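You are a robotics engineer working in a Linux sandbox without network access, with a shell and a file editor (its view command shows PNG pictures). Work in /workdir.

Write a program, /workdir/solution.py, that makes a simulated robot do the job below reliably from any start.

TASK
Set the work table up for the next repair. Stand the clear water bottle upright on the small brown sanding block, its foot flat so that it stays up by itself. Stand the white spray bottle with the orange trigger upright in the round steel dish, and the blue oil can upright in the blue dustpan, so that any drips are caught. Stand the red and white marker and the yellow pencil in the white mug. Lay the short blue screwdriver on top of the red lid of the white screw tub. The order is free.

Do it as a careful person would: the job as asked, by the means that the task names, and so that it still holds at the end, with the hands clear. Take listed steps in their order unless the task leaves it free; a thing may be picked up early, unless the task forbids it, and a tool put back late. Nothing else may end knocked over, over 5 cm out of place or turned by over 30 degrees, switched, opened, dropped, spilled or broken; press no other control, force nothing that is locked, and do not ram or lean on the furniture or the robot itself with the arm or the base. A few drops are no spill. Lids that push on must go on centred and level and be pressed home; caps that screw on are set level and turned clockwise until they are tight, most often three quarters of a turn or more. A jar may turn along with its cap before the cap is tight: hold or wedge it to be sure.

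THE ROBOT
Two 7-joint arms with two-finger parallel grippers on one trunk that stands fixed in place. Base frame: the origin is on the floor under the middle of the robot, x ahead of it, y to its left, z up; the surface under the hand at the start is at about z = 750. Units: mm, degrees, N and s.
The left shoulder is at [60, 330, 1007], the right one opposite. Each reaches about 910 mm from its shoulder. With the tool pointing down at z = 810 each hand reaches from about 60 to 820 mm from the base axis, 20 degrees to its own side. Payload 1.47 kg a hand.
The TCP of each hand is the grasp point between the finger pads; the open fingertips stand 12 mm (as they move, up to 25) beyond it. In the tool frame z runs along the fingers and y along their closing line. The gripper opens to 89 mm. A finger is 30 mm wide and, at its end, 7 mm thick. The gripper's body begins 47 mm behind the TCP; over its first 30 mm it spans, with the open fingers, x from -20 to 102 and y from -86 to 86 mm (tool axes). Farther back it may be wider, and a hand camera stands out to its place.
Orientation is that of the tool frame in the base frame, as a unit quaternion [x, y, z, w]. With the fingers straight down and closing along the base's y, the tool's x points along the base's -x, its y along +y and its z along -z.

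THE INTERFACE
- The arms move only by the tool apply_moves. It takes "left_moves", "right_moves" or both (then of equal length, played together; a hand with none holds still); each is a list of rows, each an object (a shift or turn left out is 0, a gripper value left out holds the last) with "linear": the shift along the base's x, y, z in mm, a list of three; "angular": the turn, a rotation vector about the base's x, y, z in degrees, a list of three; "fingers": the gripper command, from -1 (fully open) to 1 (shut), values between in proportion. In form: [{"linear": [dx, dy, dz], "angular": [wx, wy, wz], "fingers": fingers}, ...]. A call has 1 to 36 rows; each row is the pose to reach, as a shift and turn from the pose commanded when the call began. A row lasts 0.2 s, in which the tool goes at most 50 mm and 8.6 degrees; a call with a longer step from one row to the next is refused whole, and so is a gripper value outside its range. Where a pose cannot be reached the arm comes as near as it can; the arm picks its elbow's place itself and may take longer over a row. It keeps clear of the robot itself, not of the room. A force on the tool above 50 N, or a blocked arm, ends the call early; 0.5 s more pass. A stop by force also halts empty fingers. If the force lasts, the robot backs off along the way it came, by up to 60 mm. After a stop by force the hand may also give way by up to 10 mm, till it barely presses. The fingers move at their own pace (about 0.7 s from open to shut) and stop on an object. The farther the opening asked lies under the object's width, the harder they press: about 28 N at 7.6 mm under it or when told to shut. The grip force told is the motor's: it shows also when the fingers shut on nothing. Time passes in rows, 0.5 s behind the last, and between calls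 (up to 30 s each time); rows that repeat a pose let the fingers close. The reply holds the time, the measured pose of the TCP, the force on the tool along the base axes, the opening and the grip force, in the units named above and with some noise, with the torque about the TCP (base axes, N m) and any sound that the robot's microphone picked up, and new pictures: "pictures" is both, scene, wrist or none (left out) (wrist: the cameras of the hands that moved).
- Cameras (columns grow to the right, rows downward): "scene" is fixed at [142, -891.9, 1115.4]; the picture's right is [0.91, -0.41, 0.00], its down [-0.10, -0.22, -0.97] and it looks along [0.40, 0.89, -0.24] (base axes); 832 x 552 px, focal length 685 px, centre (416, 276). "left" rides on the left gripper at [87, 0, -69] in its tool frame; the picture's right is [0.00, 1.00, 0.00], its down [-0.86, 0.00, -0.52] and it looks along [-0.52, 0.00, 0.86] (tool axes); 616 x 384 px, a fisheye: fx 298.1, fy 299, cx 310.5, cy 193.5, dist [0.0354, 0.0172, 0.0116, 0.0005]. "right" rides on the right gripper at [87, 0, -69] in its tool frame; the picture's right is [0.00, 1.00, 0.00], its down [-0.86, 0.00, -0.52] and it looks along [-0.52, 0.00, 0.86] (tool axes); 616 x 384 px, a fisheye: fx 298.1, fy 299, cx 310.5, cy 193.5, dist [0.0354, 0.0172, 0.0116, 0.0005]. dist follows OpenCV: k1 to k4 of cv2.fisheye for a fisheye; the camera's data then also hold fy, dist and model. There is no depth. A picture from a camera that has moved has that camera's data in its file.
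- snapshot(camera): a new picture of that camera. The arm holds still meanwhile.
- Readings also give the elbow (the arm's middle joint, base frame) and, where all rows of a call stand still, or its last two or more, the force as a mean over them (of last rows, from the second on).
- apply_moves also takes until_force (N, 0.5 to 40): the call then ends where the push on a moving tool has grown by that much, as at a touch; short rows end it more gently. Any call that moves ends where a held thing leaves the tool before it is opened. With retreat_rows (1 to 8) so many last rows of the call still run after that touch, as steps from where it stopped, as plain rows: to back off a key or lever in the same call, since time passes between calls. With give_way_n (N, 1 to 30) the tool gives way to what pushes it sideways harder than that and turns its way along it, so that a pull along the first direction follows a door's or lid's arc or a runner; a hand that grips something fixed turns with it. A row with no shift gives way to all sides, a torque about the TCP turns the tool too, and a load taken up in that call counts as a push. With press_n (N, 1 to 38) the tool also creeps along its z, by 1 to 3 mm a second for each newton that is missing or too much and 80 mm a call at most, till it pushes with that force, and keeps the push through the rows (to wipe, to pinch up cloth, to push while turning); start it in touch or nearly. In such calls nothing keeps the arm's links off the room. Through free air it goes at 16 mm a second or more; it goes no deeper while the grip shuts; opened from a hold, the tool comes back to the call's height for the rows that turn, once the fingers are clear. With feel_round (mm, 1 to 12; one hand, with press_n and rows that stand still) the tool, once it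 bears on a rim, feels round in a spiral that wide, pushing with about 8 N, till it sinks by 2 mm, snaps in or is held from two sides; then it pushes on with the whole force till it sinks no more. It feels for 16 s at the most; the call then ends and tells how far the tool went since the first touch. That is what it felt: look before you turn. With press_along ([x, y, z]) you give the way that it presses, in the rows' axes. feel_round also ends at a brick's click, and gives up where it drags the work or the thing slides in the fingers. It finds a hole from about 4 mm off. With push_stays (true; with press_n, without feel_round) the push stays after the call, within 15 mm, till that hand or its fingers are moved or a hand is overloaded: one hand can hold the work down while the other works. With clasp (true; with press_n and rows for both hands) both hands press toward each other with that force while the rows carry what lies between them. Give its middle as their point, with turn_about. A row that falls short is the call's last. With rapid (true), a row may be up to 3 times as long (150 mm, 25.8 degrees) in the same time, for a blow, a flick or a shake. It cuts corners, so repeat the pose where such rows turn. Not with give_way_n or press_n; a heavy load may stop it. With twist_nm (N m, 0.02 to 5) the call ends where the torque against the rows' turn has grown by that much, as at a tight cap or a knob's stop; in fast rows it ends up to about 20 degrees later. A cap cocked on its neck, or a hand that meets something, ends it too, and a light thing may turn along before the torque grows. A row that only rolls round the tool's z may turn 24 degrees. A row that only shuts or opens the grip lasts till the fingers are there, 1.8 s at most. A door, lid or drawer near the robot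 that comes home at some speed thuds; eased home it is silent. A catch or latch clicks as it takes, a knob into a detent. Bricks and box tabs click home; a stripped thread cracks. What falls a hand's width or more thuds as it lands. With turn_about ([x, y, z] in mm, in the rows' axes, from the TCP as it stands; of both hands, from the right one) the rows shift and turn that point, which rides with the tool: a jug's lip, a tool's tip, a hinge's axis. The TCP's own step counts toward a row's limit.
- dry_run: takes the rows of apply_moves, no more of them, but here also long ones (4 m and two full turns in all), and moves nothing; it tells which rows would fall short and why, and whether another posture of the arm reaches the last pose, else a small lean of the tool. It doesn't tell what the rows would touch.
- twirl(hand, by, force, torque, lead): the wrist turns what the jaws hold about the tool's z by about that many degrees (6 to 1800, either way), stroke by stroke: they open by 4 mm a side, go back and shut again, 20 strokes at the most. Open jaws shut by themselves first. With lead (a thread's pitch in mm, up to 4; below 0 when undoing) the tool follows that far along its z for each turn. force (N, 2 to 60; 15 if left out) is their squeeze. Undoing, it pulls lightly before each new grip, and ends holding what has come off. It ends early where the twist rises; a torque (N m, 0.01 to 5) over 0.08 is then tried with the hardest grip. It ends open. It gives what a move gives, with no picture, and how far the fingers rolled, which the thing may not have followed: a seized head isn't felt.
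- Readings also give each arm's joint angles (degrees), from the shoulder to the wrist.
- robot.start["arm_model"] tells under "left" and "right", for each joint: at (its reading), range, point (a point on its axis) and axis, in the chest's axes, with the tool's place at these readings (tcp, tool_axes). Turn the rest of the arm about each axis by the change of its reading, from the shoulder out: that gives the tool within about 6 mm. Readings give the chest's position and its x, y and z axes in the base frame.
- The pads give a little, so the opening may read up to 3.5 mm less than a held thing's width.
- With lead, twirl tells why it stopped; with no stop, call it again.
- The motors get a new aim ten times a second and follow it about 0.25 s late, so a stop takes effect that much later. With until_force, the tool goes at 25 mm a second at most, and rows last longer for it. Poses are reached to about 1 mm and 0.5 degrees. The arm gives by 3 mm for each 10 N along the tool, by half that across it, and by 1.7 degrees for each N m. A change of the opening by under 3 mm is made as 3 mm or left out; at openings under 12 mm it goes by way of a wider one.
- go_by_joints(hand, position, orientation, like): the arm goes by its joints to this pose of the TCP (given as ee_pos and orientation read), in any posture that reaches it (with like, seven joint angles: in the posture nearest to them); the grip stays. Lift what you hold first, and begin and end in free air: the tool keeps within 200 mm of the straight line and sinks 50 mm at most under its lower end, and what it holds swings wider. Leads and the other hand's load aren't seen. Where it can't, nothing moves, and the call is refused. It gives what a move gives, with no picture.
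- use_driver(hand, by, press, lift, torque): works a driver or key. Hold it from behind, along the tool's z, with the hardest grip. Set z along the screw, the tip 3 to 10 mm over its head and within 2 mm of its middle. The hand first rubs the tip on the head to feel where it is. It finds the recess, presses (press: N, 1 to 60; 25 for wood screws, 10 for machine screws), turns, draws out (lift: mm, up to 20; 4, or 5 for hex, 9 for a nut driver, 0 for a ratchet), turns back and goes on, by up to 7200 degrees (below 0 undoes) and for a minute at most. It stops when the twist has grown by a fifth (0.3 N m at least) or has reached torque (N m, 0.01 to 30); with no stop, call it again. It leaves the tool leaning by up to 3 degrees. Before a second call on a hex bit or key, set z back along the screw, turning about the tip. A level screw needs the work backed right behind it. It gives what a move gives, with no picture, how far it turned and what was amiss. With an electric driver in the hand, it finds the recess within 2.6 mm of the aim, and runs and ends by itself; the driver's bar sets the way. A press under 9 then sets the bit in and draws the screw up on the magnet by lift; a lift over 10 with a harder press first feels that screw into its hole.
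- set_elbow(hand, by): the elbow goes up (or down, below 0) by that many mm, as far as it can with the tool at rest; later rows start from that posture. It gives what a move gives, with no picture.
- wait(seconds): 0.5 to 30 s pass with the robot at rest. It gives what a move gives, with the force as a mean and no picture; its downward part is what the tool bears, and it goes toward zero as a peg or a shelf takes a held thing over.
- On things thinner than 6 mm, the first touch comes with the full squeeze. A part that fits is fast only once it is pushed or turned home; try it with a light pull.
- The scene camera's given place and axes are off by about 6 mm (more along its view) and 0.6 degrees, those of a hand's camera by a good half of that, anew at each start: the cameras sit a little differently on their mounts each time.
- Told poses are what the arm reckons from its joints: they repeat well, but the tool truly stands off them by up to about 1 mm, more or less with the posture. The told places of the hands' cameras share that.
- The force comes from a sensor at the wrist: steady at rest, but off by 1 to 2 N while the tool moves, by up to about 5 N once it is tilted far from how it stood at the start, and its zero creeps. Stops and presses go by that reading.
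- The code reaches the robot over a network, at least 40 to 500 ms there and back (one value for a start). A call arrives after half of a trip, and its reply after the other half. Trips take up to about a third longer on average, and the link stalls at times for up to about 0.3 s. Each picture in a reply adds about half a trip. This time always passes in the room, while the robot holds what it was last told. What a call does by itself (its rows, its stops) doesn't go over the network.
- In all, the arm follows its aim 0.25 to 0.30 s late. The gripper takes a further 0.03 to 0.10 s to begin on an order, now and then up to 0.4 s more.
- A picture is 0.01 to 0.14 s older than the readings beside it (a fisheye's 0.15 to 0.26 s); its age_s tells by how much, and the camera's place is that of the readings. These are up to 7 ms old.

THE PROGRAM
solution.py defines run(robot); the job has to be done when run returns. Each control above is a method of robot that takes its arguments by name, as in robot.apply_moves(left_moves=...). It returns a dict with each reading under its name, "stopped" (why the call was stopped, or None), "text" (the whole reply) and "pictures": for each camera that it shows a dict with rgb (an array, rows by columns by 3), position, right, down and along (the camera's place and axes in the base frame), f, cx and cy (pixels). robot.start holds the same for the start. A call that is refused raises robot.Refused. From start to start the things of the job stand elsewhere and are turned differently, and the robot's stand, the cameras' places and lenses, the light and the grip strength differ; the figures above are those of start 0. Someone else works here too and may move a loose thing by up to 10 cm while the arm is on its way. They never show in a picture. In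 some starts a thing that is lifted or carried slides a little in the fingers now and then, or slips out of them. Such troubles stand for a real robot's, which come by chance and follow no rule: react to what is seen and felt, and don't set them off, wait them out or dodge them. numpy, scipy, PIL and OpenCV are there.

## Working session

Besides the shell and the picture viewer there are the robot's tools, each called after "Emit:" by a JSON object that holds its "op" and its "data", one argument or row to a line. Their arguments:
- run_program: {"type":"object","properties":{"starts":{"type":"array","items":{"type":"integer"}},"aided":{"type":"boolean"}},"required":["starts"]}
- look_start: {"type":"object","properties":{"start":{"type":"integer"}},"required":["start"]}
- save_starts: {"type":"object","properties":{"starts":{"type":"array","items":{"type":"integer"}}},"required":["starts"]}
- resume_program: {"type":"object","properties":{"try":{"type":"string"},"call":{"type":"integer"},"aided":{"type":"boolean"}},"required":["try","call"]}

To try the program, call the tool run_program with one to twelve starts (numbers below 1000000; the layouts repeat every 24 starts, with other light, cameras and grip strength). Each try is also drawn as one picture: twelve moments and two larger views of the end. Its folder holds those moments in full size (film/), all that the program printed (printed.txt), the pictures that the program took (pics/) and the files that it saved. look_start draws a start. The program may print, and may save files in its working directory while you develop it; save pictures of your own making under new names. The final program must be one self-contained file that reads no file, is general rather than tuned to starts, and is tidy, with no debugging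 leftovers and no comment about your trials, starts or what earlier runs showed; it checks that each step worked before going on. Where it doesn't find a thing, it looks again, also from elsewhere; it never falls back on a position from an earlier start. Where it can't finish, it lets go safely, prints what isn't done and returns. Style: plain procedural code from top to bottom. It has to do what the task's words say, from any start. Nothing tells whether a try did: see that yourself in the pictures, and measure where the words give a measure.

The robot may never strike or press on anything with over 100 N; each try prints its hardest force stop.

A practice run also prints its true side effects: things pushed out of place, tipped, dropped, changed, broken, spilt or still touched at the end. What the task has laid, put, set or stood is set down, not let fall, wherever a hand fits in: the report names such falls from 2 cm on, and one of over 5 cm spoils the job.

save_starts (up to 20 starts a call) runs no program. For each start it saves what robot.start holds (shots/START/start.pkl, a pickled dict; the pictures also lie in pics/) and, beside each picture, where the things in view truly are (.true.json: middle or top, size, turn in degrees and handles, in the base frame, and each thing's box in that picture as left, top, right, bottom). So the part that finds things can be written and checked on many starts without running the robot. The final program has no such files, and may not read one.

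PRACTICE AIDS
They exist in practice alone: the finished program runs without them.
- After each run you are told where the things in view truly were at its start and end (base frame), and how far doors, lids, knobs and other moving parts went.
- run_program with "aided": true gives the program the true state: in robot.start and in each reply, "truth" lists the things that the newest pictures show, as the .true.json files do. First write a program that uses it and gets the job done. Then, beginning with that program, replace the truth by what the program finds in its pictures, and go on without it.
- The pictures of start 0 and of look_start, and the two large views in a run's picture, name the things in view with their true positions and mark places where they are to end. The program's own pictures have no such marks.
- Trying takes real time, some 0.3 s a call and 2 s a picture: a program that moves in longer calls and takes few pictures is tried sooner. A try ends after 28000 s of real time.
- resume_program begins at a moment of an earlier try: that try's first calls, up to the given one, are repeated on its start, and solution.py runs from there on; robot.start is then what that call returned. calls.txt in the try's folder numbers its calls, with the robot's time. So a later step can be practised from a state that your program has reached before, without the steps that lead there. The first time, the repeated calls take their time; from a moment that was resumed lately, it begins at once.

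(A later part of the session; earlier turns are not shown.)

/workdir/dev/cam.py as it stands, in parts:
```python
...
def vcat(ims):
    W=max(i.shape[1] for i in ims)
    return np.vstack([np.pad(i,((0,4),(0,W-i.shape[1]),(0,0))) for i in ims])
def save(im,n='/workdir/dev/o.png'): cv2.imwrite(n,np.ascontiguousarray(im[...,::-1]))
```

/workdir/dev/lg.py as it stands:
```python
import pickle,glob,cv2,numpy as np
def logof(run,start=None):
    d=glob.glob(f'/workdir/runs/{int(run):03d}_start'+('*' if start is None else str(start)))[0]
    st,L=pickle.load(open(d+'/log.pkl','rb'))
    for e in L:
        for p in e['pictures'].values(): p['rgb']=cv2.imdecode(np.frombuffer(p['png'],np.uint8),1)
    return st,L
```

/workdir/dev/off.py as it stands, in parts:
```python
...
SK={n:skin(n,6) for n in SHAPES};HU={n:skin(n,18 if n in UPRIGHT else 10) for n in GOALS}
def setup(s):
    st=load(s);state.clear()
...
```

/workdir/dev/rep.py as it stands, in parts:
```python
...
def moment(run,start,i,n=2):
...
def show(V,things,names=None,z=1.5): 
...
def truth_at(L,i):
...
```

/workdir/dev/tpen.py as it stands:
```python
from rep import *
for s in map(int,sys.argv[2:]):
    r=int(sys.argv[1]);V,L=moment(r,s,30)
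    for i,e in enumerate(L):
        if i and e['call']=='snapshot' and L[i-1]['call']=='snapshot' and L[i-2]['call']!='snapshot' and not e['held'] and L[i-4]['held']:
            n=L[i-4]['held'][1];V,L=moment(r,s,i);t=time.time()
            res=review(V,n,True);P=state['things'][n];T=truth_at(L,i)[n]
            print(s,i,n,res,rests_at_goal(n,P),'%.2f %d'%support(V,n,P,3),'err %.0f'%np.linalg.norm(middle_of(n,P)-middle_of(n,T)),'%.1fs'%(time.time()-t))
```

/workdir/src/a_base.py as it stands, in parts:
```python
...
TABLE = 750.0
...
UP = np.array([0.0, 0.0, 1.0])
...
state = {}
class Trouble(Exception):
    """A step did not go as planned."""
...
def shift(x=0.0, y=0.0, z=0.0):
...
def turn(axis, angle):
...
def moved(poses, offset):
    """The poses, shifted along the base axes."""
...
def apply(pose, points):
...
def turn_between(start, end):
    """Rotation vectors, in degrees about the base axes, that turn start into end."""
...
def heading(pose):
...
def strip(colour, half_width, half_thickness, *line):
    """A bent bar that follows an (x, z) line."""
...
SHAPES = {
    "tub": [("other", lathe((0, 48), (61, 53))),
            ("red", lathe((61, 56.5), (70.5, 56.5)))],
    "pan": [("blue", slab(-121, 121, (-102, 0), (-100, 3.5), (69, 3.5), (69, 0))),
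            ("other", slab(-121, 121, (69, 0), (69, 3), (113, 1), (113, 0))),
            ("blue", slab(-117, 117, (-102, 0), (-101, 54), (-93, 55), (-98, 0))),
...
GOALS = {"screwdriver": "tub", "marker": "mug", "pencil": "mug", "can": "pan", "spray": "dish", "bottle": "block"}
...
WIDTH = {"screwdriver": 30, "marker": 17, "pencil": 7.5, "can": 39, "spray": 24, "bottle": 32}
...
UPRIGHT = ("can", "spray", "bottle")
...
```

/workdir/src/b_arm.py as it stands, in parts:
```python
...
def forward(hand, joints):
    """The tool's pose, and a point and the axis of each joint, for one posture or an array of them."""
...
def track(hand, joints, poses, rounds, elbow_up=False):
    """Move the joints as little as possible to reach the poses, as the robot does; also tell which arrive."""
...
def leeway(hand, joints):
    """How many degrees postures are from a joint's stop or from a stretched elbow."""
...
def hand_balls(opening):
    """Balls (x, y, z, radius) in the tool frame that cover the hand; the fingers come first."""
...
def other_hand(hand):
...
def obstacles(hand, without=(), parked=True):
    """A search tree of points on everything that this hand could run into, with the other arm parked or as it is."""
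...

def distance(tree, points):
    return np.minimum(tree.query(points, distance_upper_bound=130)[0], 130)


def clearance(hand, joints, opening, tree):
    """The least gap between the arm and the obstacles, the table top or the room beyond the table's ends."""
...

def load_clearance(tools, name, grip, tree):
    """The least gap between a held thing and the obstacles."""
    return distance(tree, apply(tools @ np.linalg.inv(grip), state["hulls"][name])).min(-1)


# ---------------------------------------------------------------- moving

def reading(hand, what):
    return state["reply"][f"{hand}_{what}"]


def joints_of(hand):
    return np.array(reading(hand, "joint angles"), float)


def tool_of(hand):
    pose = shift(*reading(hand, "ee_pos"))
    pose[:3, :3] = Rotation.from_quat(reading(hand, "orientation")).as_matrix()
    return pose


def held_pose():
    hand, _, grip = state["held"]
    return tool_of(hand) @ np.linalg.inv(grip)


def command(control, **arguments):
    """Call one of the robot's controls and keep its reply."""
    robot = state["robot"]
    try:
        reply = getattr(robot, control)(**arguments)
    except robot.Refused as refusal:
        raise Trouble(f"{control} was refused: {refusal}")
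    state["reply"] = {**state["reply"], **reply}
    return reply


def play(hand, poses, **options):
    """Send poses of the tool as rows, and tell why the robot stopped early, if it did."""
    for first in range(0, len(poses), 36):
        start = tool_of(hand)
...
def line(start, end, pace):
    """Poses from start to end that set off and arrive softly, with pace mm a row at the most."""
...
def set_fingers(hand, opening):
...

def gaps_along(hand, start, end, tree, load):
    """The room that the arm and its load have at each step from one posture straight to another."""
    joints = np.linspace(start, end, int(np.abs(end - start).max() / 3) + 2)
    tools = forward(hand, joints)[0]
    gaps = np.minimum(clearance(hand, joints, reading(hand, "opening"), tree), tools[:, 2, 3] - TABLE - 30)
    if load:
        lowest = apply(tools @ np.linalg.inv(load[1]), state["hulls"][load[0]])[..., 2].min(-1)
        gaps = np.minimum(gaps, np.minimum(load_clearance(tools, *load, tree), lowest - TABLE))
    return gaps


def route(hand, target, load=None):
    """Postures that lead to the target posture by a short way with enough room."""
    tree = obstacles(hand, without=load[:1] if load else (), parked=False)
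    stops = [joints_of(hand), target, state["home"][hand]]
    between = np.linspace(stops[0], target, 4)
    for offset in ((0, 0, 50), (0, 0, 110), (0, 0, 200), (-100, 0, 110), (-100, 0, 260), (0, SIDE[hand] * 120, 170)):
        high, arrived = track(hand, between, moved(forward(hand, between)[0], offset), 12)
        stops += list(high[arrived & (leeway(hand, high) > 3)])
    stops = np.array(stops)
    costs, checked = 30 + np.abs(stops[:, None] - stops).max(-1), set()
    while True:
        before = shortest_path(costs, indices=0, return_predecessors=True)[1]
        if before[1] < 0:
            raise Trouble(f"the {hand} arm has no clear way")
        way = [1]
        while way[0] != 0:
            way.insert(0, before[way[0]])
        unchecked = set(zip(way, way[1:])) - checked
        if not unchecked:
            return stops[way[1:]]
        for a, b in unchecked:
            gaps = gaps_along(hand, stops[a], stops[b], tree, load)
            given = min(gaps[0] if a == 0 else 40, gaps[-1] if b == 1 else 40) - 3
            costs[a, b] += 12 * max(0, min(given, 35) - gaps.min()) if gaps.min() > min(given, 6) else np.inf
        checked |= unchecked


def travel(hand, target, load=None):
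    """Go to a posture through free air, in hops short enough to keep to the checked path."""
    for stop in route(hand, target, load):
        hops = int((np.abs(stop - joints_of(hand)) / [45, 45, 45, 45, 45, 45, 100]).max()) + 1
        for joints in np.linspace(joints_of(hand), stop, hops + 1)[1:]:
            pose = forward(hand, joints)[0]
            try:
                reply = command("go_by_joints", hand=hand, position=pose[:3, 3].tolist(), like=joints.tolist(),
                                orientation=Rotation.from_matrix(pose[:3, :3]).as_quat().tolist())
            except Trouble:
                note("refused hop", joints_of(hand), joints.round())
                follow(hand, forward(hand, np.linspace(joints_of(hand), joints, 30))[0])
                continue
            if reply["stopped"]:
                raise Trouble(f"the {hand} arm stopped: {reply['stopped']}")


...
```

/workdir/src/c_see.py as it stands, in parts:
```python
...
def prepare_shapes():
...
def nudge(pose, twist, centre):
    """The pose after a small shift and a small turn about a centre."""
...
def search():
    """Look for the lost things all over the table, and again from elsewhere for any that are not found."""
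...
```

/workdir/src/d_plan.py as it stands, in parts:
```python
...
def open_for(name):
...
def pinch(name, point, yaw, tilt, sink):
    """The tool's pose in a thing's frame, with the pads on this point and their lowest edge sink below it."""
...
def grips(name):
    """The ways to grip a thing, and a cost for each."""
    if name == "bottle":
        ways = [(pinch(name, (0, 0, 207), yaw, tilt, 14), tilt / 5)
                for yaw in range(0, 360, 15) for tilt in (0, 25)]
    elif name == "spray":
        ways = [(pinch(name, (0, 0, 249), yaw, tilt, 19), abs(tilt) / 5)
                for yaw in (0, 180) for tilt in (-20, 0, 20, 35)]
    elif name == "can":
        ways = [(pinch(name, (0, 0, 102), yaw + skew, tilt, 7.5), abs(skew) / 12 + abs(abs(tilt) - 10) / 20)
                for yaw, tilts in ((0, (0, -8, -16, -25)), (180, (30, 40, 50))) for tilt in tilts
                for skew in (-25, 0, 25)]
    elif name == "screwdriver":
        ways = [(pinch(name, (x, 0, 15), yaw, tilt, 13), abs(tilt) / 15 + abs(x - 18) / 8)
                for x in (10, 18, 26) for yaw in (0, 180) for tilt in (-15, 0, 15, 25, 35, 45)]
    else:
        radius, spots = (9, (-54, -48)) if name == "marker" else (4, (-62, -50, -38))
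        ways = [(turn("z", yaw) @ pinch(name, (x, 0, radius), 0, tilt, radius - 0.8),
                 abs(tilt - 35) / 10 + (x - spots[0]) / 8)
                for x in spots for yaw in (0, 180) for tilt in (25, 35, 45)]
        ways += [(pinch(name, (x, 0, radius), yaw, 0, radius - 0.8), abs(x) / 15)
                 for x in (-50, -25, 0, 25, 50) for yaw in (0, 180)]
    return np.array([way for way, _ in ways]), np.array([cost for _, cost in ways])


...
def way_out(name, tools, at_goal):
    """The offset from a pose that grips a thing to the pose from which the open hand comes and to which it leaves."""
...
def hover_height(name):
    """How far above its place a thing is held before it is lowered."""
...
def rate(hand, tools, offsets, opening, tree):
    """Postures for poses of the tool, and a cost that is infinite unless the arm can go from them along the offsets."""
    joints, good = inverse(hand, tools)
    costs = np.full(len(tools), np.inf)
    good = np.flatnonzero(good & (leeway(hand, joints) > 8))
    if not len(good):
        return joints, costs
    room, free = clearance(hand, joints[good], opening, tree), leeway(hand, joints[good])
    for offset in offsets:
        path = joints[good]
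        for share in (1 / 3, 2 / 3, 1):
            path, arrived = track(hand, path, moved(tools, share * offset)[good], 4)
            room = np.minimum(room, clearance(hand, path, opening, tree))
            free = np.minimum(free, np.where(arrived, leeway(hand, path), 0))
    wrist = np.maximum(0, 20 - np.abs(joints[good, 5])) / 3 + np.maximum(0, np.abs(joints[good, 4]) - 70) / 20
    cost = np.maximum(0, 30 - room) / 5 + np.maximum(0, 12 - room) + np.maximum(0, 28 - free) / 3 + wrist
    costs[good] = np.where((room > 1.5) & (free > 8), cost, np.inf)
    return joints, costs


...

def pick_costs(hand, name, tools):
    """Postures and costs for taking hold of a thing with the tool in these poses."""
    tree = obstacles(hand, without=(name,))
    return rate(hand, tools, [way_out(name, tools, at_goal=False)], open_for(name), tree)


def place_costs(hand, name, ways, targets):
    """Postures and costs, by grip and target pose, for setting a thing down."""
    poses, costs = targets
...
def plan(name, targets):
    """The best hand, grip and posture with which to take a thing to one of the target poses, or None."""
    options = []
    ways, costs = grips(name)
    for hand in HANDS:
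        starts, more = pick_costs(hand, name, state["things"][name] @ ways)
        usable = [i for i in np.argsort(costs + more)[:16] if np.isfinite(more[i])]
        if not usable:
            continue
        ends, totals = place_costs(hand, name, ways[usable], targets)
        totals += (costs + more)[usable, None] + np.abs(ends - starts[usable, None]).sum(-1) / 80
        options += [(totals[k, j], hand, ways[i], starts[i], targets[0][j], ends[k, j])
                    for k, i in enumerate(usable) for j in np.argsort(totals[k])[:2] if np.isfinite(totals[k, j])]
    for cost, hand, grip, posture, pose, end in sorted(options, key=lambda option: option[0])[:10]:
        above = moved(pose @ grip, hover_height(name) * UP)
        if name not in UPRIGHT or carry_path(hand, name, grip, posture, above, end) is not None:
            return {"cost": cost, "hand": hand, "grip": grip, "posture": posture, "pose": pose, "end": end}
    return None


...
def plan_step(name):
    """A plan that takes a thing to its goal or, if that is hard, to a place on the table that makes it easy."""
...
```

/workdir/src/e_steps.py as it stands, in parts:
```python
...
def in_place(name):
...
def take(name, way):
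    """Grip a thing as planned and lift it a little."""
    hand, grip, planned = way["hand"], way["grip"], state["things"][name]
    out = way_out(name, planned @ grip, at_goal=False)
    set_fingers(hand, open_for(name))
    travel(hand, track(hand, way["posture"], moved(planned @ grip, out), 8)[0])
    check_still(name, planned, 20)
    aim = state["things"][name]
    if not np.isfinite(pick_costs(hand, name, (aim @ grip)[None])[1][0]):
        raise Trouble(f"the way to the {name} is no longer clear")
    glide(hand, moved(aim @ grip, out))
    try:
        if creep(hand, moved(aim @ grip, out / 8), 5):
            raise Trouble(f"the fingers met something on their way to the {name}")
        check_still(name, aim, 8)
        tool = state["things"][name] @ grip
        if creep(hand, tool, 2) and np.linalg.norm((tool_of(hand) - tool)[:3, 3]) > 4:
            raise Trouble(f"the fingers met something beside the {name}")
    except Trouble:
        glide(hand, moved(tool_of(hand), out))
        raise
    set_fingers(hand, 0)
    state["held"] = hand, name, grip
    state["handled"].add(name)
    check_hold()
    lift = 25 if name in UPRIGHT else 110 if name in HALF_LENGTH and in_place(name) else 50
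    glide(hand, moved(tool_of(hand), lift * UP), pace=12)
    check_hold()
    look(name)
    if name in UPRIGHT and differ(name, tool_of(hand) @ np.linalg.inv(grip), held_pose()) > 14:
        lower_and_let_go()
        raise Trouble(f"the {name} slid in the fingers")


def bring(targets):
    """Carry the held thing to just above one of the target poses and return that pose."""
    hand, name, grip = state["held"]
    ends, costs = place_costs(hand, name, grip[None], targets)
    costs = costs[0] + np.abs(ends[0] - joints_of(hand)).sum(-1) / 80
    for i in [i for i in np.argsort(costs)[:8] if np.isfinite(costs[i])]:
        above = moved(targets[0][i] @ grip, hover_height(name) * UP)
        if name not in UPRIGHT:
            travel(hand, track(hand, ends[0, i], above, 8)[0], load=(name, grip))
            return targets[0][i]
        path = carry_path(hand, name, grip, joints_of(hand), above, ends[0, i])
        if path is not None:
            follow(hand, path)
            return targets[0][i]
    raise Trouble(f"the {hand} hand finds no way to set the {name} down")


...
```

View /workdir/runs/009_start103/film.png

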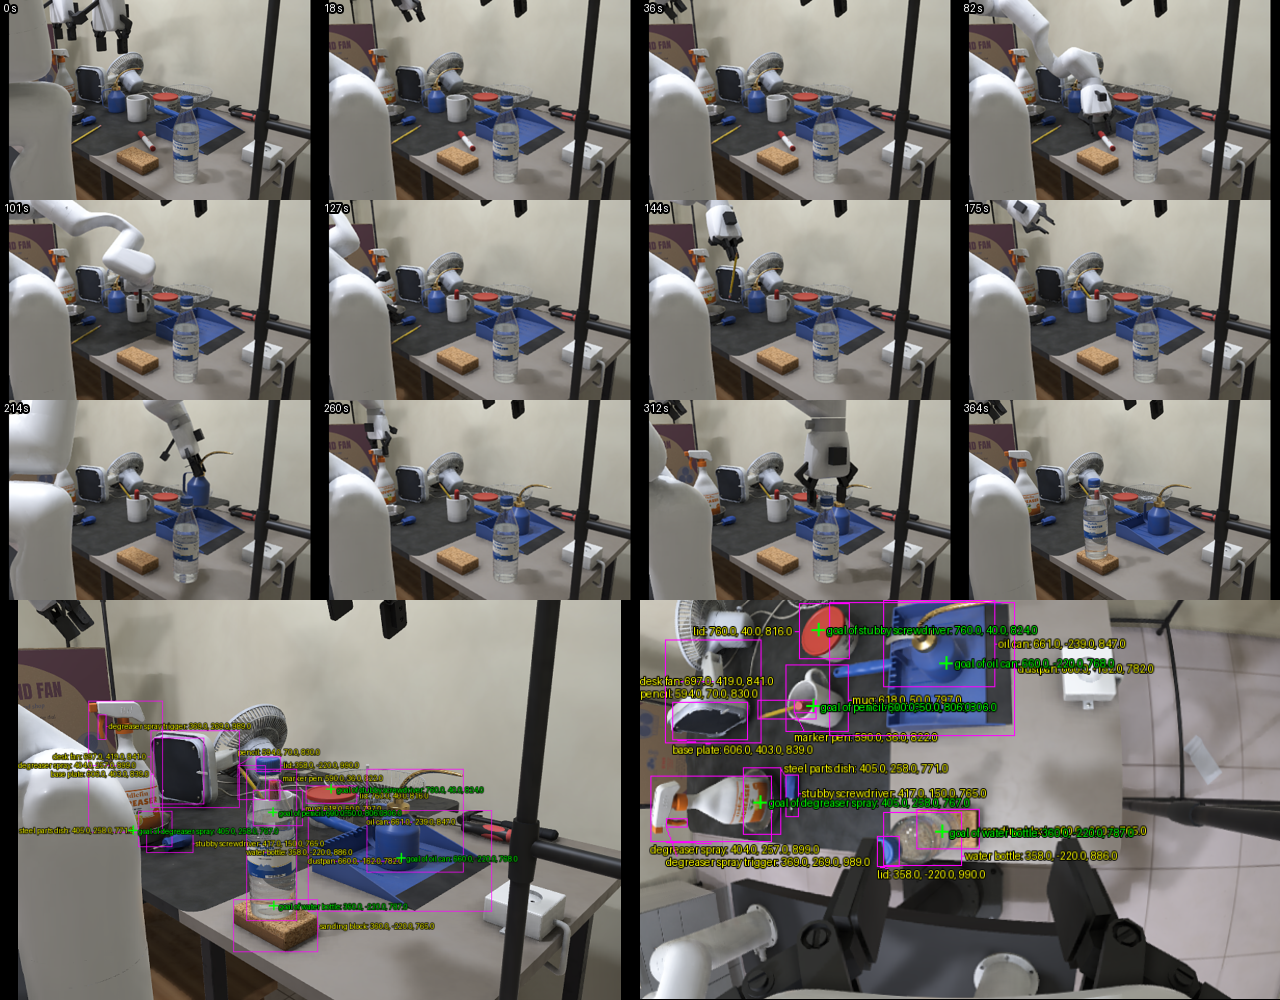

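```bash
cd /workdir/dev; cat > t1.py <<'E'
from off import *
for s in list(range(24))+[31]:
    setup(s);T=state['things'];o=np.round((T['tub'][:3,3]-[760,-10,750])/50)*50
    gaps=[]
    for n in GOALS:
        d={m:cKDTree(apply(T[m],SK[m])).query(apply(T[n],SK[n]))[0].min() for m in T if m!=n};m=min(d,key=d.get)
        if d[m]<25: gaps.append('%s-%s %.0f'%(n[:4],m[:4],d[m]))
    print(s,o[:2].astype(int),' '.join('%s %d,%d/%d'%(n[:3],*(T[n][:3,3]-o)[:2],heading(T[n])) for n in ['screwdriver','marker','pencil','can','spray','bottle','mug','dish','block']),gaps)
E
python t1.py
```

```text
0 [0 0] scr 464,75/-43 mar 482,-269/73 pen 426,-97/136 can 660,130/0 spr 456,404/130 bot 400,-410/-89 mug 600,0/0 dis 367,225/-4 blo 360,-270/-89 []
1 [50 50] scr 439,127/-165 mar 361,-158/-158 pen 457,-5/136 can 648,176/157 spr 491,549/-176 bot 400,-410/-89 mug 600,0/0 dis 460,397/155 blo 360,-270/-89 []
2 [50 50] scr 417,100/0 mar 380,-61/-7 pen 389,9/-21 can 541,116/-89 spr 365,470/-55 bot 400,-410/-89 mug 600,0/0 dis 383,219/-13 blo 360,-270/-89 []
3 [ 0 50] scr 375,113/45 mar 451,-231/69 pen 359,4/-152 can 660,142/165 spr 335,529/82 bot 400,-410/-89 mug 600,0/0 dis 400,250/-89 blo 360,-270/-89 []
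4 [-50 100] scr 415,84/-170 mar 348,-40/170 pen 505,102/-89 can 707,175/4 spr 516,522/-109 bot 400,-410/-89 mug 600,0/0 dis 386,211/9 blo 360,-270/-89 []
5 [0 0] scr 377,76/96 mar 487,-185/-88 pen 438,57/78 can 666,180/-7 spr 394,443/-111 bot 400,-410/-89 mug 603,-47/-114 dis 400,267/-179 blo 360,-270/-89 []
6 [50  0] scr 354,-31/-148 mar 462,-80/83 pen 400,35/175 can 646,170/29 spr 482,385/-22 bot 400,-410/-89 mug 579,-51/-45 dis 405,198/-174 blo 360,-270/-89 []
7 [ 0 50] scr 417,100/0 mar 476,-185/65 pen 376,15/-158 can 615,155/159 spr 502,403/13 bot 400,-410/-89 mug 600,0/0 dis 405,208/176 blo 360,-270/-89 []
8 [ 0 50] scr 340,48/-174 mar 443,-182/-8 pen 366,-39/169 can 679,161/-3 spr 426,508/129 bot 400,-410/-89 mug 642,27/88 dis 420,236/177 blo 360,-270/-89 []
9 [50 50] scr 334,61/-53 mar 350,-96/25 pen 502,51/-77 can 630,140/-173 spr 472,471/114 bot 400,-410/-89 mug 600,0/0 dis 375,271/-61 blo 360,-270/-89 []
10 [50  0] scr 322,73/105 mar 429,-201/-77 pen 398,-26/-102 can 559,139/160 spr 361,444/121 bot 400,-410/-89 mug 600,0/0 dis 373,239/106 blo 360,-270/-89 []
11 [  0 100] scr 386,38/168 mar 403,-70/6 pen 502,-38/-94 can 691,132/9 spr 461,449/136 bot 400,-410/-89 mug 600,0/0 dis 452,229/161 blo 360,-270/-89 []
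12 [0 0] scr 328,92/56 mar 640,-116/-15 pen 374,-16/0 can 658,152/-163 spr 516,468/-82 bot 400,-410/-89 mug 578,4/-27 dis 424,278/159 blo 360,-270/-89 []
13 [-50   0] scr 323,-12/-103 mar 534,-99/29 pen 369,-167/-166 can 660,130/0 spr 453,488/57 bot 400,-410/-89 mug 547,13/19 dis 384,233/-50 blo 360,-270/-89 []
14 [ 0 50] scr 344,79/8 mar 414,-49/-100 pen 391,-151/-177 can 660,130/0 spr 546,560/-149 bot 400,-410/-89 mug 553,13/-179 dis 407,217/70 blo 360,-270/-89 []
15 [50 50] scr 461,25/-176 mar 377,-133/71 pen 386,-17/0 can 588,114/177 spr 479,421/135 bot 400,-410/-89 mug 600,0/0 dis 404,161/-23 blo 360,-270/-89 ['scre-penc 22', 'mark-bloc 17', 'penc-scre 22']
16 [0 0] scr 479,98/-1 mar 372,-117/-71 pen 464,17/-22 can 711,163/1 spr 389,574/-56 bot 400,-410/-89 mug 600,0/0 dis 419,278/176 blo 360,-270/-89 ['penc-mug 21']
17 [-50   0] scr 457,100/147 mar 314,-96/87 pen 372,-19/-103 can 690,143/-5 spr 423,446/-31 bot 400,-410/-89 mug 600,0/0 dis 449,267/87 blo 360,-270/-89 []
18 [50  0] scr 398,87/9 mar 494,-186/97 pen 355,-28/-29 can 646,168/9 spr 365,386/-13 bot 400,-410/-89 mug 600,0/0 dis 387,242/-94 blo 360,-270/-89 []
19 [0 0] scr 441,84/-27 mar 440,-100/0 pen 404,-7/25 can 675,152/6 spr 360,537/-117 bot 400,-410/-89 mug 600,0/0 dis 434,246/-77 blo 360,-270/-89 []
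20 [ 0 50] scr 407,41/5 mar 315,-52/81 pen 412,112/-23 can 650,144/6 spr 367,439/73 bot 400,-410/-89 mug 600,0/0 dis 371,261/85 blo 360,-270/-89 []
21 [50 50] scr 476,28/180 mar 330,-11/-87 pen 412,137/15 can 611,170/179 spr 408,526/0 bot 400,-410/-89 mug 596,40/-15 dis 432,358/24 blo 360,-270/-89 []
22 [  0 100] scr 336,90/161 mar 400,-116/-9 pen 500,37/109 can 651,165/-163 spr 497,462/106 bot 400,-410/-89 mug 601,-21/-76 dis 477,230/-100 blo 360,-270/-89 []
23 [0 0] scr 424,119/164 mar 454,-201/57 pen 330,-82/-106 can 624,129/-178 spr 404,466/10 bot 400,-410/-89 mug 445,-73/104 dis 440,244/5 blo 360,-270/-89 ['mark-bloc 23']
31 [ 0 50] scr 417,100/0 mar 476,-185/66 pen 376,15/-158 can 615,155/159 spr 502,403/13 bot 400,-410/-89 mug 600,0/0 dis 405,208/176 blo 360,-270/-89 []
```

```bash
cd /workdir/dev; export OMP_NUM_THREADS=1; (timeout 550 python tpen.py 9 100 101 102 103 104 105 | grep -v update > a.txt &  timeout 550 python tpen.py 9 106 107 108 109 110 111 | grep -v update > b.txt; wait); cat a.txt b.txt | grep -E "pencil|marker|False|missing|hidden"
```

```text
100 84 marker seen True 0.51 31 err 3 4.0s
100 109 pencil seen False 0.87 88 err 5 2.7s
100 142 pencil seen True 0.76 46 err 5 2.6s
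100 166 can seen False 0.77 275 err 5 5.0s
101 85 marker seen True 0.70 72 err 4 5.0s
101 102 pencil seen False 0.86 84 err 6 1.9s
101 130 pencil missing True 0.00 33 err 20 2.3s
101 180 can seen False 0.82 263 err 2 4.9s
102 87 marker seen True 0.70 70 err 5 5.5s
102 118 pencil seen True 0.57 23 err 3 1.8s
102 144 can seen False 0.84 235 err 2 4.7s
103 56 marker seen True 0.74 25 err 10 5.1s
103 86 pencil seen True 0.59 33 err 5 3.2s
104 86 marker seen True 0.63 28 err 4 4.7s
104 118 pencil missing True 0.00 37 err 18 3.4s
104 169 can seen False 0.79 255 err 1 3.8s
105 84 marker seen True 0.70 29 err 12 3.0s
105 113 pencil missing True 0.12 47 err 17 2.3s
106 84 marker seen True 0.58 29 err 5 6.2s
106 116 pencil missing True 0.00 37 err 31 2.7s
107 99 marker seen True 0.54 44 err 4 4.4s
107 131 pencil missing True 0.00 22 err 22 1.8s
107 178 can seen False 0.84 253 err 2 4.8s
108 81 marker seen False 0.83 121 err 1 4.1s
108 111 marker seen True 0.63 47 err 1 4.8s
108 141 pencil seen False 0.66 38 err 12 3.6s
109 85 marker seen True 0.62 43 err 2 5.1s
109 114 pencil missing True 0.00 32 err 25 2.9s
109 161 can seen False 0.80 271 err 1 5.2s
110 86 marker seen True 0.69 27 err 13 4.4s
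110 114 pencil seen True 0.53 30 err 7 2.8s
110 137 can seen False 0.80 246 err 2 5.5s
111 78 marker seen False 0.83 133 err 5 2.8s
111 107 marker seen True 0.67 29 err 1 3.3s
111 139 pencil missing True 0.20 35 err 20 2.3s
```

```bash
cd /workdir/dev; cat > t1.py <<'E'
from rep import *
rows=[]
for s,i in ((104,118),(106,116),(108,141)):
    V,L=moment(9,s,i);T=truth_at(L,i);th=dict(state['things'],pencil=T['pencil'])
    rows.append(show(V,th,names=['pencil','mug'],z=1.2))
save(vcat(rows))
E
python t1.py
```

```text
(no output)
```

View /workdir/dev/o.png

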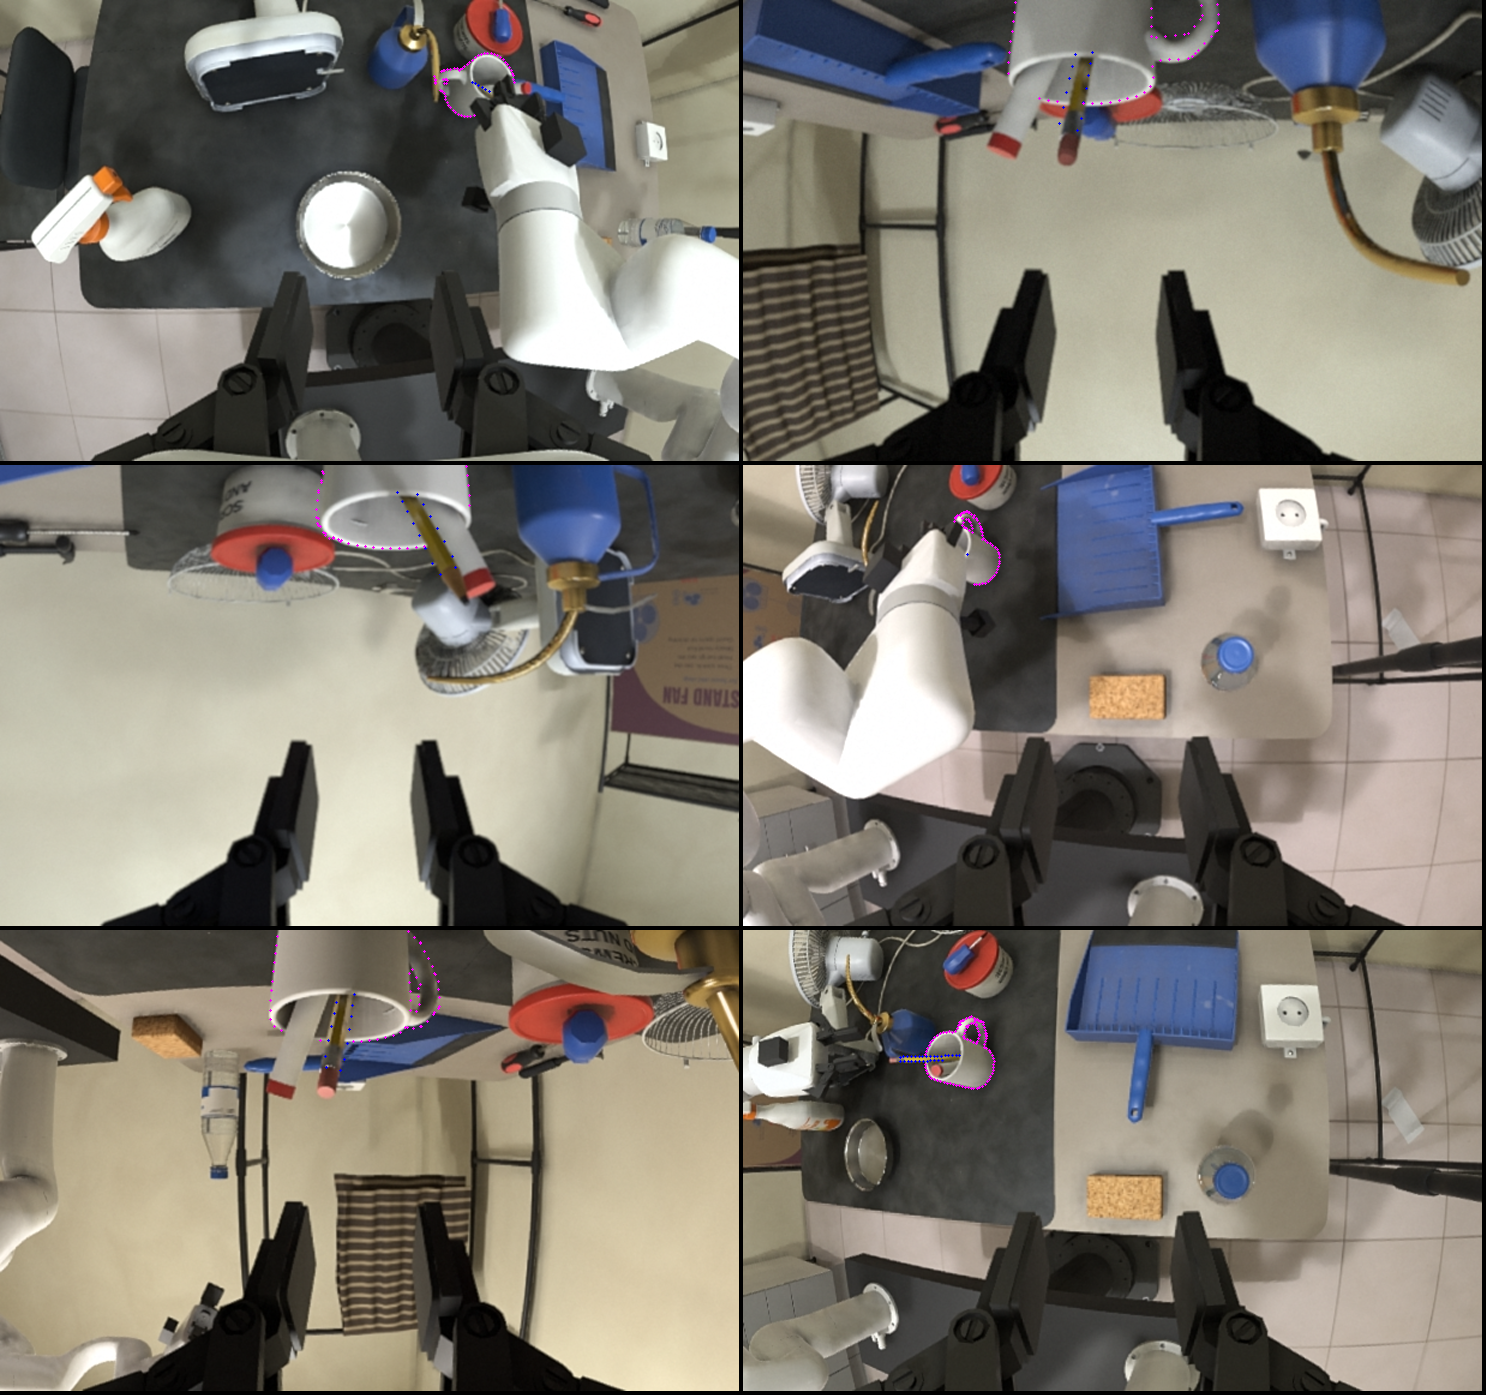

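```bash
cd /workdir; cp -r src /tmp/src_v1; python - <<'E'
import re
def sub(f,a,b,n=1):
    s=open(f).read();assert s.count(a)>=1,(f,a);s=s.replace(a,b) if n==0 else s.replace(a,b,n);open(f,'w').write(s)
def func(f,name,new):
    s=open(f).read();m=re.search(r'^def %s\(.*?(?=^\S|\Z)'%name,s[:],re.S|re.M)
    i=s.index('def %s('%name);j=s.find('\n\n\n',i);j=len(s) if j<0 else j
    open(f,'w').write(s[:i]+new.strip('\n')+s[j:] if new.strip() else s[:i]+s[j+3:])
open('/workdir/dev/ed.py','w').write('''def sub(f,a,b,n=1):
    f='/workdir/src/'+f;s=open(f).read();assert s.count(a)>=1,(f,a);s=s.replace(a,b) if n==0 else s.replace(a,b,n);open(f,'w').write(s)
def func(f,name,new):
    f='/workdir/src/'+f;s=open(f).read()
    i=s.index('def %s('%name);j=s.find('\\n\\n\\n',i);j=len(s) if j<0 else j
    open(f,'w').write(s[:i]+new.strip('\\n')+s[j:] if new.strip() else s[:i]+s[j+3:])
''')
E
cd dev; python - <<'E'
from ed import *
D='d_plan.py';B='b_arm.py';E_='e_steps.py';C='c_see.py'
sub(D,'''        ways = [(pinch(name, (x, 0, 15), yaw, tilt, 13), abs(tilt) / 15 + abs(x - 18) / 8)
                for x in (10, 18, 26) for yaw in (0, 180) for tilt in (-15, 0, 15, 25, 35, 45)]''',
'''        ways = [(shift(x, 0, 15) @ turn("x", roll) @ pinch(name, (0, 0, 0), yaw, tilt, 13 - abs(roll) / 2.5),
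                 abs(tilt) / 15 + abs(x - 18) / 8 + abs(roll) / 3)
                for x in (10, 18, 26) for yaw in (0, 180) for tilt in (-15, 0, 15, 25, 35, 45) for roll in (-15, 0, 15)]''')
sub(D,'''        ways += [(pinch(name, (x, 0, radius), yaw, 0, radius - 0.8), abs(x) / 15)
                 for x in (-50, -25, 0, 25, 50) for yaw in (0, 180)]''',
'''        ways += [(pinch(name, (x, 0, radius), yaw, tilt, radius - 0.8), 3 + abs(x) / 15 + tilt / 20)
                 for x in (-50, -25, 0, 25, 50) for yaw in (0, 180) for tilt in (0, 30)]''')
sub(D,'''    good = np.flatnonzero(good & (leeway(hand, joints) > 8))
''','''    above_table = apply(tools, hand_balls(opening)[:, :3])[..., 2].min(-1) > TABLE + 2
    good = np.flatnonzero(good & above_table & (leeway(hand, joints) > 8))
''')
func(D,'carry_path','''
def load_clearance(tools, name, grip, tree):
    """The least gap between the obstacles and a held thing or the hand that holds it."""
    load = np.pad(apply(np.linalg.inv(grip), state["hulls"][name]), ((0, 0), (0, 1)))
    balls = np.vstack([hand_balls(WIDTH[name]), load])
    return (distance(tree, apply(tools, balls[:, :3]), 75) - balls[:, 3]).min(-1)


def low_paths(name, grip, start, target, yaw, tree):
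    """Straight and bent paths on which a held thing turns by yaw and rises only as far as it has to, and their costs."""
    way, tilt = (target - start)[:3, 3], turn_between(start, turn("z", -yaw) @ target)
    length = max(np.linalg.norm(way[:2]), 1)
    steps = np.arange(2 * int(max(length / 28, np.linalg.norm([yaw, *tilt]) / 9, 4)) + 3)
    shares = (1 - np.cos(np.pi * steps / steps[-1])) / 2
    level = np.array([turn("z", share * yaw) @ nudge(start, np.append([0, 0, 0], share * tilt), np.zeros(3))
                      for share in shares])
    level[:, :3, 3] = start[:3, 3] + shares[:, None] * way
    lowest = apply(level @ np.linalg.inv(grip), state["hulls"][name])[..., 2].min(-1) - TABLE
    level[:, 2, 3] -= lowest
    ends = load_clearance(np.array([start, target]), name, grip, tree) - 2
    wanted = np.minimum(np.minimum(ends[0] + shares * length / 4, ends[1] + (1 - shares) * length / 4), 20)
    ladder, paths, costs = np.arange(30, 270, 18), [], []
    for bend in (0, -50, 50, -100, 100, -160, 160):
        path = moved(level, bend * np.sin(np.pi * shares)[:, None] * np.cross(way, UP) / length)
        rungs = np.array([moved(path[::2], height * UP) for height in ladder])
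        needs = ladder[(load_clearance(rungs, name, grip, tree) > wanted[::2]).argmax(0)].astype(float)
        needs[[0, -1]] = np.maximum(needs[[0, -1]], lowest[[0, -1]])
        needs = np.minimum(np.maximum.accumulate(needs), np.maximum.accumulate(needs[::-1])[::-1])
        ramps = (needs - 14 * np.maximum(np.abs(steps[:, None] - steps[::2]) - 2, 0)).max(1)
        for floor in (0, 90, 170):
            heights = ndimage.gaussian_filter1d(np.maximum(ramps, floor), 1)
            paths.append(moved(path, heights[:, None] * UP))
            costs.append(heights.mean() + abs(bend) / 5)
    return np.array(paths), np.array(costs), wanted


def carry_path(hand, name, grip, joints, target, target_joints):
    """The lowest path on which the arm can carry a thing to a pose above its place, or None."""
    start, tree = forward(hand, joints)[0], obstacles(hand, without=(name,))
    sweep = [*forward(hand, np.linspace(joints, target_joints, 20))[0], target]
    yaw = np.diff(np.unwrap([heading(tool) for tool in sweep], period=360)).sum()
    paths, costs, wanted = low_paths(name, grip, start, target, yaw, tree)
    placed = moved(target, -hover_height(name) * UP)
    rows = np.concatenate([np.linspace(start[None], paths[:, 0], 7), np.swapaxes(paths, 0, 1),
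                           np.linspace(paths[:, -1], target[None], 7)])
    postures, good = [np.tile(joints, (len(paths), 1))], True
    for poses in [*rows, *np.linspace(target, placed, 4)]:
        posture, arrived = track(hand, postures[-1], poses, 4)
        good = good & arrived & (np.abs(posture - postures[-1]).max(-1) < 20) & (leeway(hand, posture) > 6)
        postures.append(posture)
    gaps = np.minimum(clearance(hand, np.array(postures[1:len(rows) + 1]), WIDTH[name], tree),
                      load_clearance(rows, name, grip, tree))
    good &= (gaps > np.maximum(np.pad(wanted, 7, mode="edge") - 6, 1)[:, None]).all(0)
    if not good.any():
        return None
    path = paths[np.where(good, costs, np.inf).argmin()]
    return np.concatenate([line(start, path[0], 20), path[1:], line(path[-1], target, 20)])
''')
func(D,'pick_costs','''
def pick_costs(hand, name, tools):
    """Postures, costs and openings for taking hold of a thing; in a tight spot the fingers open less."""
    tree, out = obstacles(hand, without=(name,)), way_out(name, tools, at_goal=False)
    postures, wide = rate(hand, tools, [out], open_for(name), tree)
    narrow = rate(hand, tools, [out], open_for(name) - 16, tree)[1] + 4
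    return postures, np.minimum(wide, narrow), open_for(name) - 16 * (narrow < wide)
''')
sub(D,'''        starts, more = pick_costs(hand, name, state["things"][name] @ ways)''','''        starts, more, _ = pick_costs(hand, name, state["things"][name] @ ways)''')
sub(D,'''        if name not in UPRIGHT or carry_path(''','''        if carry_path(''')
func(B,'load_clearance','')
sub(B,'''def distance(tree, points):
    return np.minimum(tree.query(points, distance_upper_bound=130)[0], 130)''','''def distance(tree, points, limit=130):
    return np.minimum(tree.query(points, distance_upper_bound=limit)[0], limit)''')
func(B,'gaps_along','''
def gaps_along(hand, start, end, tree):
    """The room that the arm has at each step from one posture straight to another."""
    joints = np.linspace(start, end, int(np.abs(end - start).max() / 3) + 2)
    heights = forward(hand, joints)[0][:, 2, 3] - TABLE
    return np.minimum(clearance(hand, joints, reading(hand, "opening"), tree), heights - 30)
''')
sub(B,'def route(hand, target, load=None):','def route(hand, target):')
sub(B,'obstacles(hand, without=load[:1] if load else (), parked=False)','obstacles(hand, parked=False)')
sub(B,'stops[b], tree, load)','stops[b], tree)')
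sub(B,'def travel(hand, target, load=None):','def travel(hand, target):')
sub(B,'route(hand, target, load):','route(hand, target):')
sub(E_,'''        if name not in UPRIGHT:
            travel(hand, track(hand, ends[0, i], above, 8)[0], load=(name, grip))
            return targets[0][i]
''','')
sub(E_,'''    set_fingers(hand, open_for(name))
    travel(hand, track(''','''    set_fingers(hand, pick_costs(hand, name, (planned @ grip)[None])[2][0])
    travel(hand, track(''')
sub(E_,'''    if not np.isfinite(pick_costs(hand, name, (aim @ grip)[None])[1][0]):
        raise Trouble(f"the way to the {name} is no longer clear")
''','''    _, costs, openings = pick_costs(hand, name, (aim @ grip)[None])
    if np.isinf(costs[0]):
        raise Trouble(f"the way to the {name} is no longer clear")
    if abs(openings[0] - reading(hand, "opening")) > 5:
        set_fingers(hand, openings[0])
''')
sub(E_,'in_place(name) else 50','in_place(name) else 35')
E
cat > tplan.py <<'E'
from off import *
BOX={'dish':((360,480),(160,360)),'mug':((445,645),(-75,45)),'can':((540,715),(110,180)),'spray':((335,550),(385,575)),
 'screwdriver':((320,480),(-35,130)),'marker':((315,640),(-270,-10)),'pencil':((330,505),(-170,140))}
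def free(n,P,gap):
    pts=apply(P,HU[n] if n in HU else SK[n]);T=state['things']
    o=np.vstack([apply(T[m],SK[m]) for m in T if m!=n])
    return cKDTree(o[:,:2]).query(pts[:,:2])[0].min()>gap and pts[:,0].min()>T['block'][0,3]-85
def shuffle(rng):
    T=state['things'];o=np.round((T['tub'][:3,3]-[760,-10,750])/50)*50
    for n in BOX: del T[n]
    for n,(xs,ys) in BOX.items():
        for k in range(300):
            P=shift(rng.uniform(*xs)+o[0],rng.uniform(*ys)+o[1],750)@turn('z',rng.uniform(0,360))
            if free(n,P,14): break
        T[n]=P
def jiggle(rng,n):
    for k in range(50):
        a=rng.uniform(0,6.28);P=moved(state['things'][n],rng.uniform(40,100)*np.array([np.cos(a),np.sin(a),0]))
        if free(n,P,10) and P[1,3]>state['things']['bottle'][1,3]-60: state['things'][n]=P;return
def go(h,q):
    r=route(h,q);state['reply'][h+'_joint angles']=q;return len(r)
def layout(J,s):
    setup(s%24);prepare_shapes();state['fallen']=set();rng=np.random.default_rng(s+1000*J)
    if J==2: shuffle(rng)
    if J:
        for n in rng.choice([n for n in SHAPES if n!='fan'],3 if J==1 else 1,replace=False): jiggle(rng,n)
def job(J,s):
    layout(J,s);out=[];t=time.time()
    todo=list(GOALS);steps=0
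    while todo and steps<14:
        for n in todo:
            p=plan_step(n)
            if p: break
            out.append(n[:3]+' defer')
        else: out.append('STUCK');break
        steps+=1;h=p['hand'];tag=''
        try:
            o=other_hand(h);go(o,state['home'][o])
            T=state['things'][n]@p['grip'];op=pick_costs(h,n,T[None])[2][0];state['reply'][h+'_opening']=op
            k=go(h,track(h,p['posture'],moved(T,way_out(n,T,False)),8)[0])
            G=p['pose']@p['grip']
            q=track(h,p['posture'],moved(T,(25 if n in UPRIGHT else 35)*UP),8)[0]
            path=carry_path(h,n,p['grip'],q,moved(G,hover_height(n)*UP),p['end'])
            if path is None: tag='NOPATH';q=p['end']
            else:
                low=apply(path@np.linalg.inv(p['grip']),HU[n])[...,2].min(-1)-750;tag='h%d/%d'%(low.mean(),low.max())
                for P in path: q=track(h,q,P,3)[0]
            for P in (G,moved(G,way_out(n,G,True))): q=track(h,q,P,8)[0]
            state['reply'][h+'_joint angles']=q;state['reply'][h+'_opening']=open_for(n)
            if op<open_for(n): tag+='n'
            if abs(q[2])>30: tag+=' e%d'%q[2]
        except Trouble as e: tag='NOROUTE'
        out.append('%s %s%s%.0f %s'%(n[:3],'RELAY ' if 'relay' in p else '',h[0],p['cost'],tag))
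        state['things'][n]=p['pose']
        if 'relay' not in p: todo.remove(n)
    print(s,'|'.join(out),'(%.0fs)'%(time.time()-t),flush=True)
if __name__=='__main__':
    for s in map(int,sys.argv[2:]): job(int(sys.argv[1]),s)
E
export OMP_NUM_THREADS=1; (timeout 560 python tplan.py 0 0 1 2 3 4 5 6 7 8 9 10 11 > a.txt 2>&1 &  timeout 560 python tplan.py 0 12 13 14 15 16 17 18 19 20 21 22 23 > b.txt 2>&1; wait); cat a.txt b.txt
```

```text
0 scr r4 h70/103|mar RELAY r16 h57/124|mar l8 h96/132|pen r20 h77/173|can RELAY l4 h29/30|can r1 h46/83|spr l1 h54/66|bot r1 h46/59 (93s)
1 scr r5 h75/103|mar l7 h78/132 e-35|pen r19 h76/173|can r12 h69/120|spr l1 h59/66|bot r0 h46/59 (29s)
2 scr l13 h69/103|mar l10 h68/132|pen r21 h79/173|can r3 h42/48|spr l1 h52/66|bot r0 h46/59 (41s)
3 scr l6 h86/120|mar l17 h77/130n e-34|pen l18 h89/156 e-30|can r5 h75/119|spr l1 h51/65|bot r1 h46/59 (32s)
4 scr r10 h92/120|mar r8 h78/132|pen RELAY l14 h87/127|pen r15 h122/173|can l5 h77/120|spr l2 h48/66|bot r1 h46/59 (54s)
5 scr r5 h72/103|mar r9 h83/132|pen l16 h79/131|can RELAY l3 h29/30|can r1 h34/47|spr l0 h58/66|bot r1 h46/59 (69s)
6 scr l7 h80/119|mar r8 h65/132|pen r17 h74/155|can RELAY l5 h29/30 e34|can r2 h62/102|spr l1 h54/66|bot r1 h46/59 (74s)
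7 scr r18 h96/120n|mar l18 h84/130 e-30|pen l19 h68/138|can r5 h78/120|spr l1 h54/66|bot r1 h46/59 (33s)
8 scr r5 h67/103|mar l16 h67/132n|pen r21 h83/174|can RELAY l4 h48/83|can r1 h55/84|spr l1 h53/66|bot r1 h46/59 (56s)
9 scr RELAY r3 h33/37|scr l5 h92/120|mar l8 h77/130|pen l22 h89/155|can r3 h81/137|spr l1 h54/66|bot r0 h46/59 (39s)
12 scr l5 h85/120|mar r25 h99/132n e35|pen r18 h93/156|can r3 h73/137|spr l1 h54/66|bot r1 h46/59 (38s)
13 scr l4 h67/103|mar l8 h71/132|pen l20 h92/156|can RELAY l2 h29/30|can r2 h72/120|spr l1 h53/66|bot r1 h46/59 (61s)
14 scr r5 h93/120|mar l9 h63/130|pen l19 h77/155|can l14 h64/119|spr l2 h47/65|bot r1 h46/59 (37s)
15 scr r18 h74/103n|mar l9 h77/130|pen l21 h109/173 e-35|can r2 h79/119|spr l1 h51/66|bot r0 h46/59 (36s)
16 scr r4 h100/120|mar r9 h67/132|pen r15 h89/156|can RELAY l4 h29/30|can r1 h46/83|spr l1 h51/65|bot r1 h46/59 (59s)
17 scr r3 h96/120|mar l14 h64/132|pen l21 h100/173|can RELAY l4 h29/30|can r2 h82/120|spr l1 h57/66|bot r1 h46/59 (84s)
18 scr r10 h93/120|mar l8 h76/130 e-40|pen r18 h102/173|can RELAY l4 h29/30|can r1 h46/83|spr l1 h59/66|bot r1 h46/59 (51s)
19 scr r6 h68/103|mar l8 h70/132|pen l19 h79/173|can RELAY l4 h29/30|can r1 h30/33|spr l1 h49/66|bot r1 h46/59 (63s)
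20 scr l6 h102/137|mar l11 h77/130|pen RELAY l19 h87/127|pen r17 h96/156|can l10 h41/48|spr l1 h58/66|bot r1 h46/59 (38s)
21 scr r5 h70/103|mar r10 h69/130|pen r20 h76/156|can r4 h79/155|spr l1 h57/66|bot r0 h46/59 (24s)
```

```bash
cd /workdir/dev; python - <<'E'
from ed import *
D='d_plan.py'
sub(D,'''    for bend in (0, -50, 50, -100, 100, -160, 160):
        path = moved(level, bend * np.sin(np.pi * shares)[:, None] * np.cross(way, UP) / length)
''','''    for bend in (0, -0.15, 0.15, -0.3, 0.3, -0.5, 0.5):
        path = moved(level, bend * np.sin(np.pi * shares)[:, None] * np.cross(way, UP))
        if path[:, 0, 3].max() > level[:, 0, 3].max() + 40 or path[:, 0, 3].min() < min(level[:, 0, 3].min(), 420):
            continue
''')
sub(D,'costs.append(heights.mean() + abs(bend) / 5)','costs.append(heights.mean() + heights.max() / 2 + abs(bend) * length / 8)')
E
export OMP_NUM_THREADS=1; python -m cProfile -s cumtime tplan.py 0 17 | head -40
```

```text
17 scr r3 h71/103|mar l14 h64/132|pen l21 h88/156|can RELAY l4 h29/30|can r2 h73/102|spr l1 h57/66|bot r1 h46/59 (71s)
         2277032 function calls (2260327 primitive calls) in 75.749 seconds

   Ordered by: cumulative time

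   ncalls  tottime  percall  cumtime  percall filename:lineno(function)
    433/1    0.008    0.000   75.751   75.751 {built-in method builtins.exec}
        1    0.000    0.000   75.751   75.751 tplan.py:1(<module>)
        1    0.005    0.005   71.410   71.410 tplan.py:27(job)
      636   62.319    0.098   62.404    0.098 src:277(distance)
        7    0.001    0.000   56.746    8.107 src:1066(plan_step)
      474    0.089    0.000   42.627    0.090 src:281(clearance)
       90    0.031    0.000   40.177    0.446 src:906(rate)
        9    0.008    0.001   39.495    4.388 src:1014(plan)
       16    0.010    0.001   35.516    2.220 src:995(place_costs)
       15    0.024    0.002   24.651    1.643 src:964(carry_path)
      108    0.017    0.000   17.727    0.164 src:927(load_clearance)
        1    0.001    0.001   17.207   17.207 src:1045(relay_poses)
        1    0.000    0.000   11.503   11.503 src:1058(plan_from)
       15    0.032    0.002   11.320    0.755 src:934(low_paths)
       37    0.003    0.000    7.640    0.206 src:987(pick_costs)
     1372    1.050    0.001    6.302    0.005 src:194(track)
    541/1    0.007    0.000    4.341    4.341 <frozen importlib._bootstrap>:1349(_find_and_load)
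    540/1    0.005    0.000    4.341    4.341 <frozen importlib._bootstrap>:1304(_find_and_load_unlocked)
    519/1    0.004    0.000    4.340    4.340 <frozen importlib._bootstrap>:911(_load_unlocked)
    417/1    0.003    0.000    4.340    4.340 <frozen importlib._bootstrap_external>:1017(exec_module)
   1286/3    0.003    0.000    4.340    1.447 <frozen importlib._bootstrap>:480(_call_with_frames_removed)
        1    0.005    0.005    4.338    4.338 off.py:1(<module>)
       18    0.116    0.006    3.284    0.182 src:159(skin)
       73    0.004    0.000    3.061    0.042 _arraysetops_impl.py:145(unique)
       73    0.167    0.002    3.045    0.042 _arraysetops_impl.py:348(_unique1d)
     9126    2.837    0.000    2.910    0.000 src:181(forward)
      238    2.837    0.012    2.837    0.012 {method 'argsort' of 'numpy.ndarray' objects}
       64    0.006    0.000    2.719    0.042 __init__.py:1(<module>)
       14    0.000    0.000    2.448    0.175 tplan.py:20(go)
       14    0.024    0.002    2.448    0.175 src:375(route)
       92    0.025    0.000    1.918    0.021 src:209(inverse)
    13807    0.675    0.000    1.769    0.000 numeric.py:1556(cross)
       82    0.003    0.000    1.571    0.019 src:368(gaps_along)
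        1    0.000    0.000    0.961    0.961 src:1(<module>)
```

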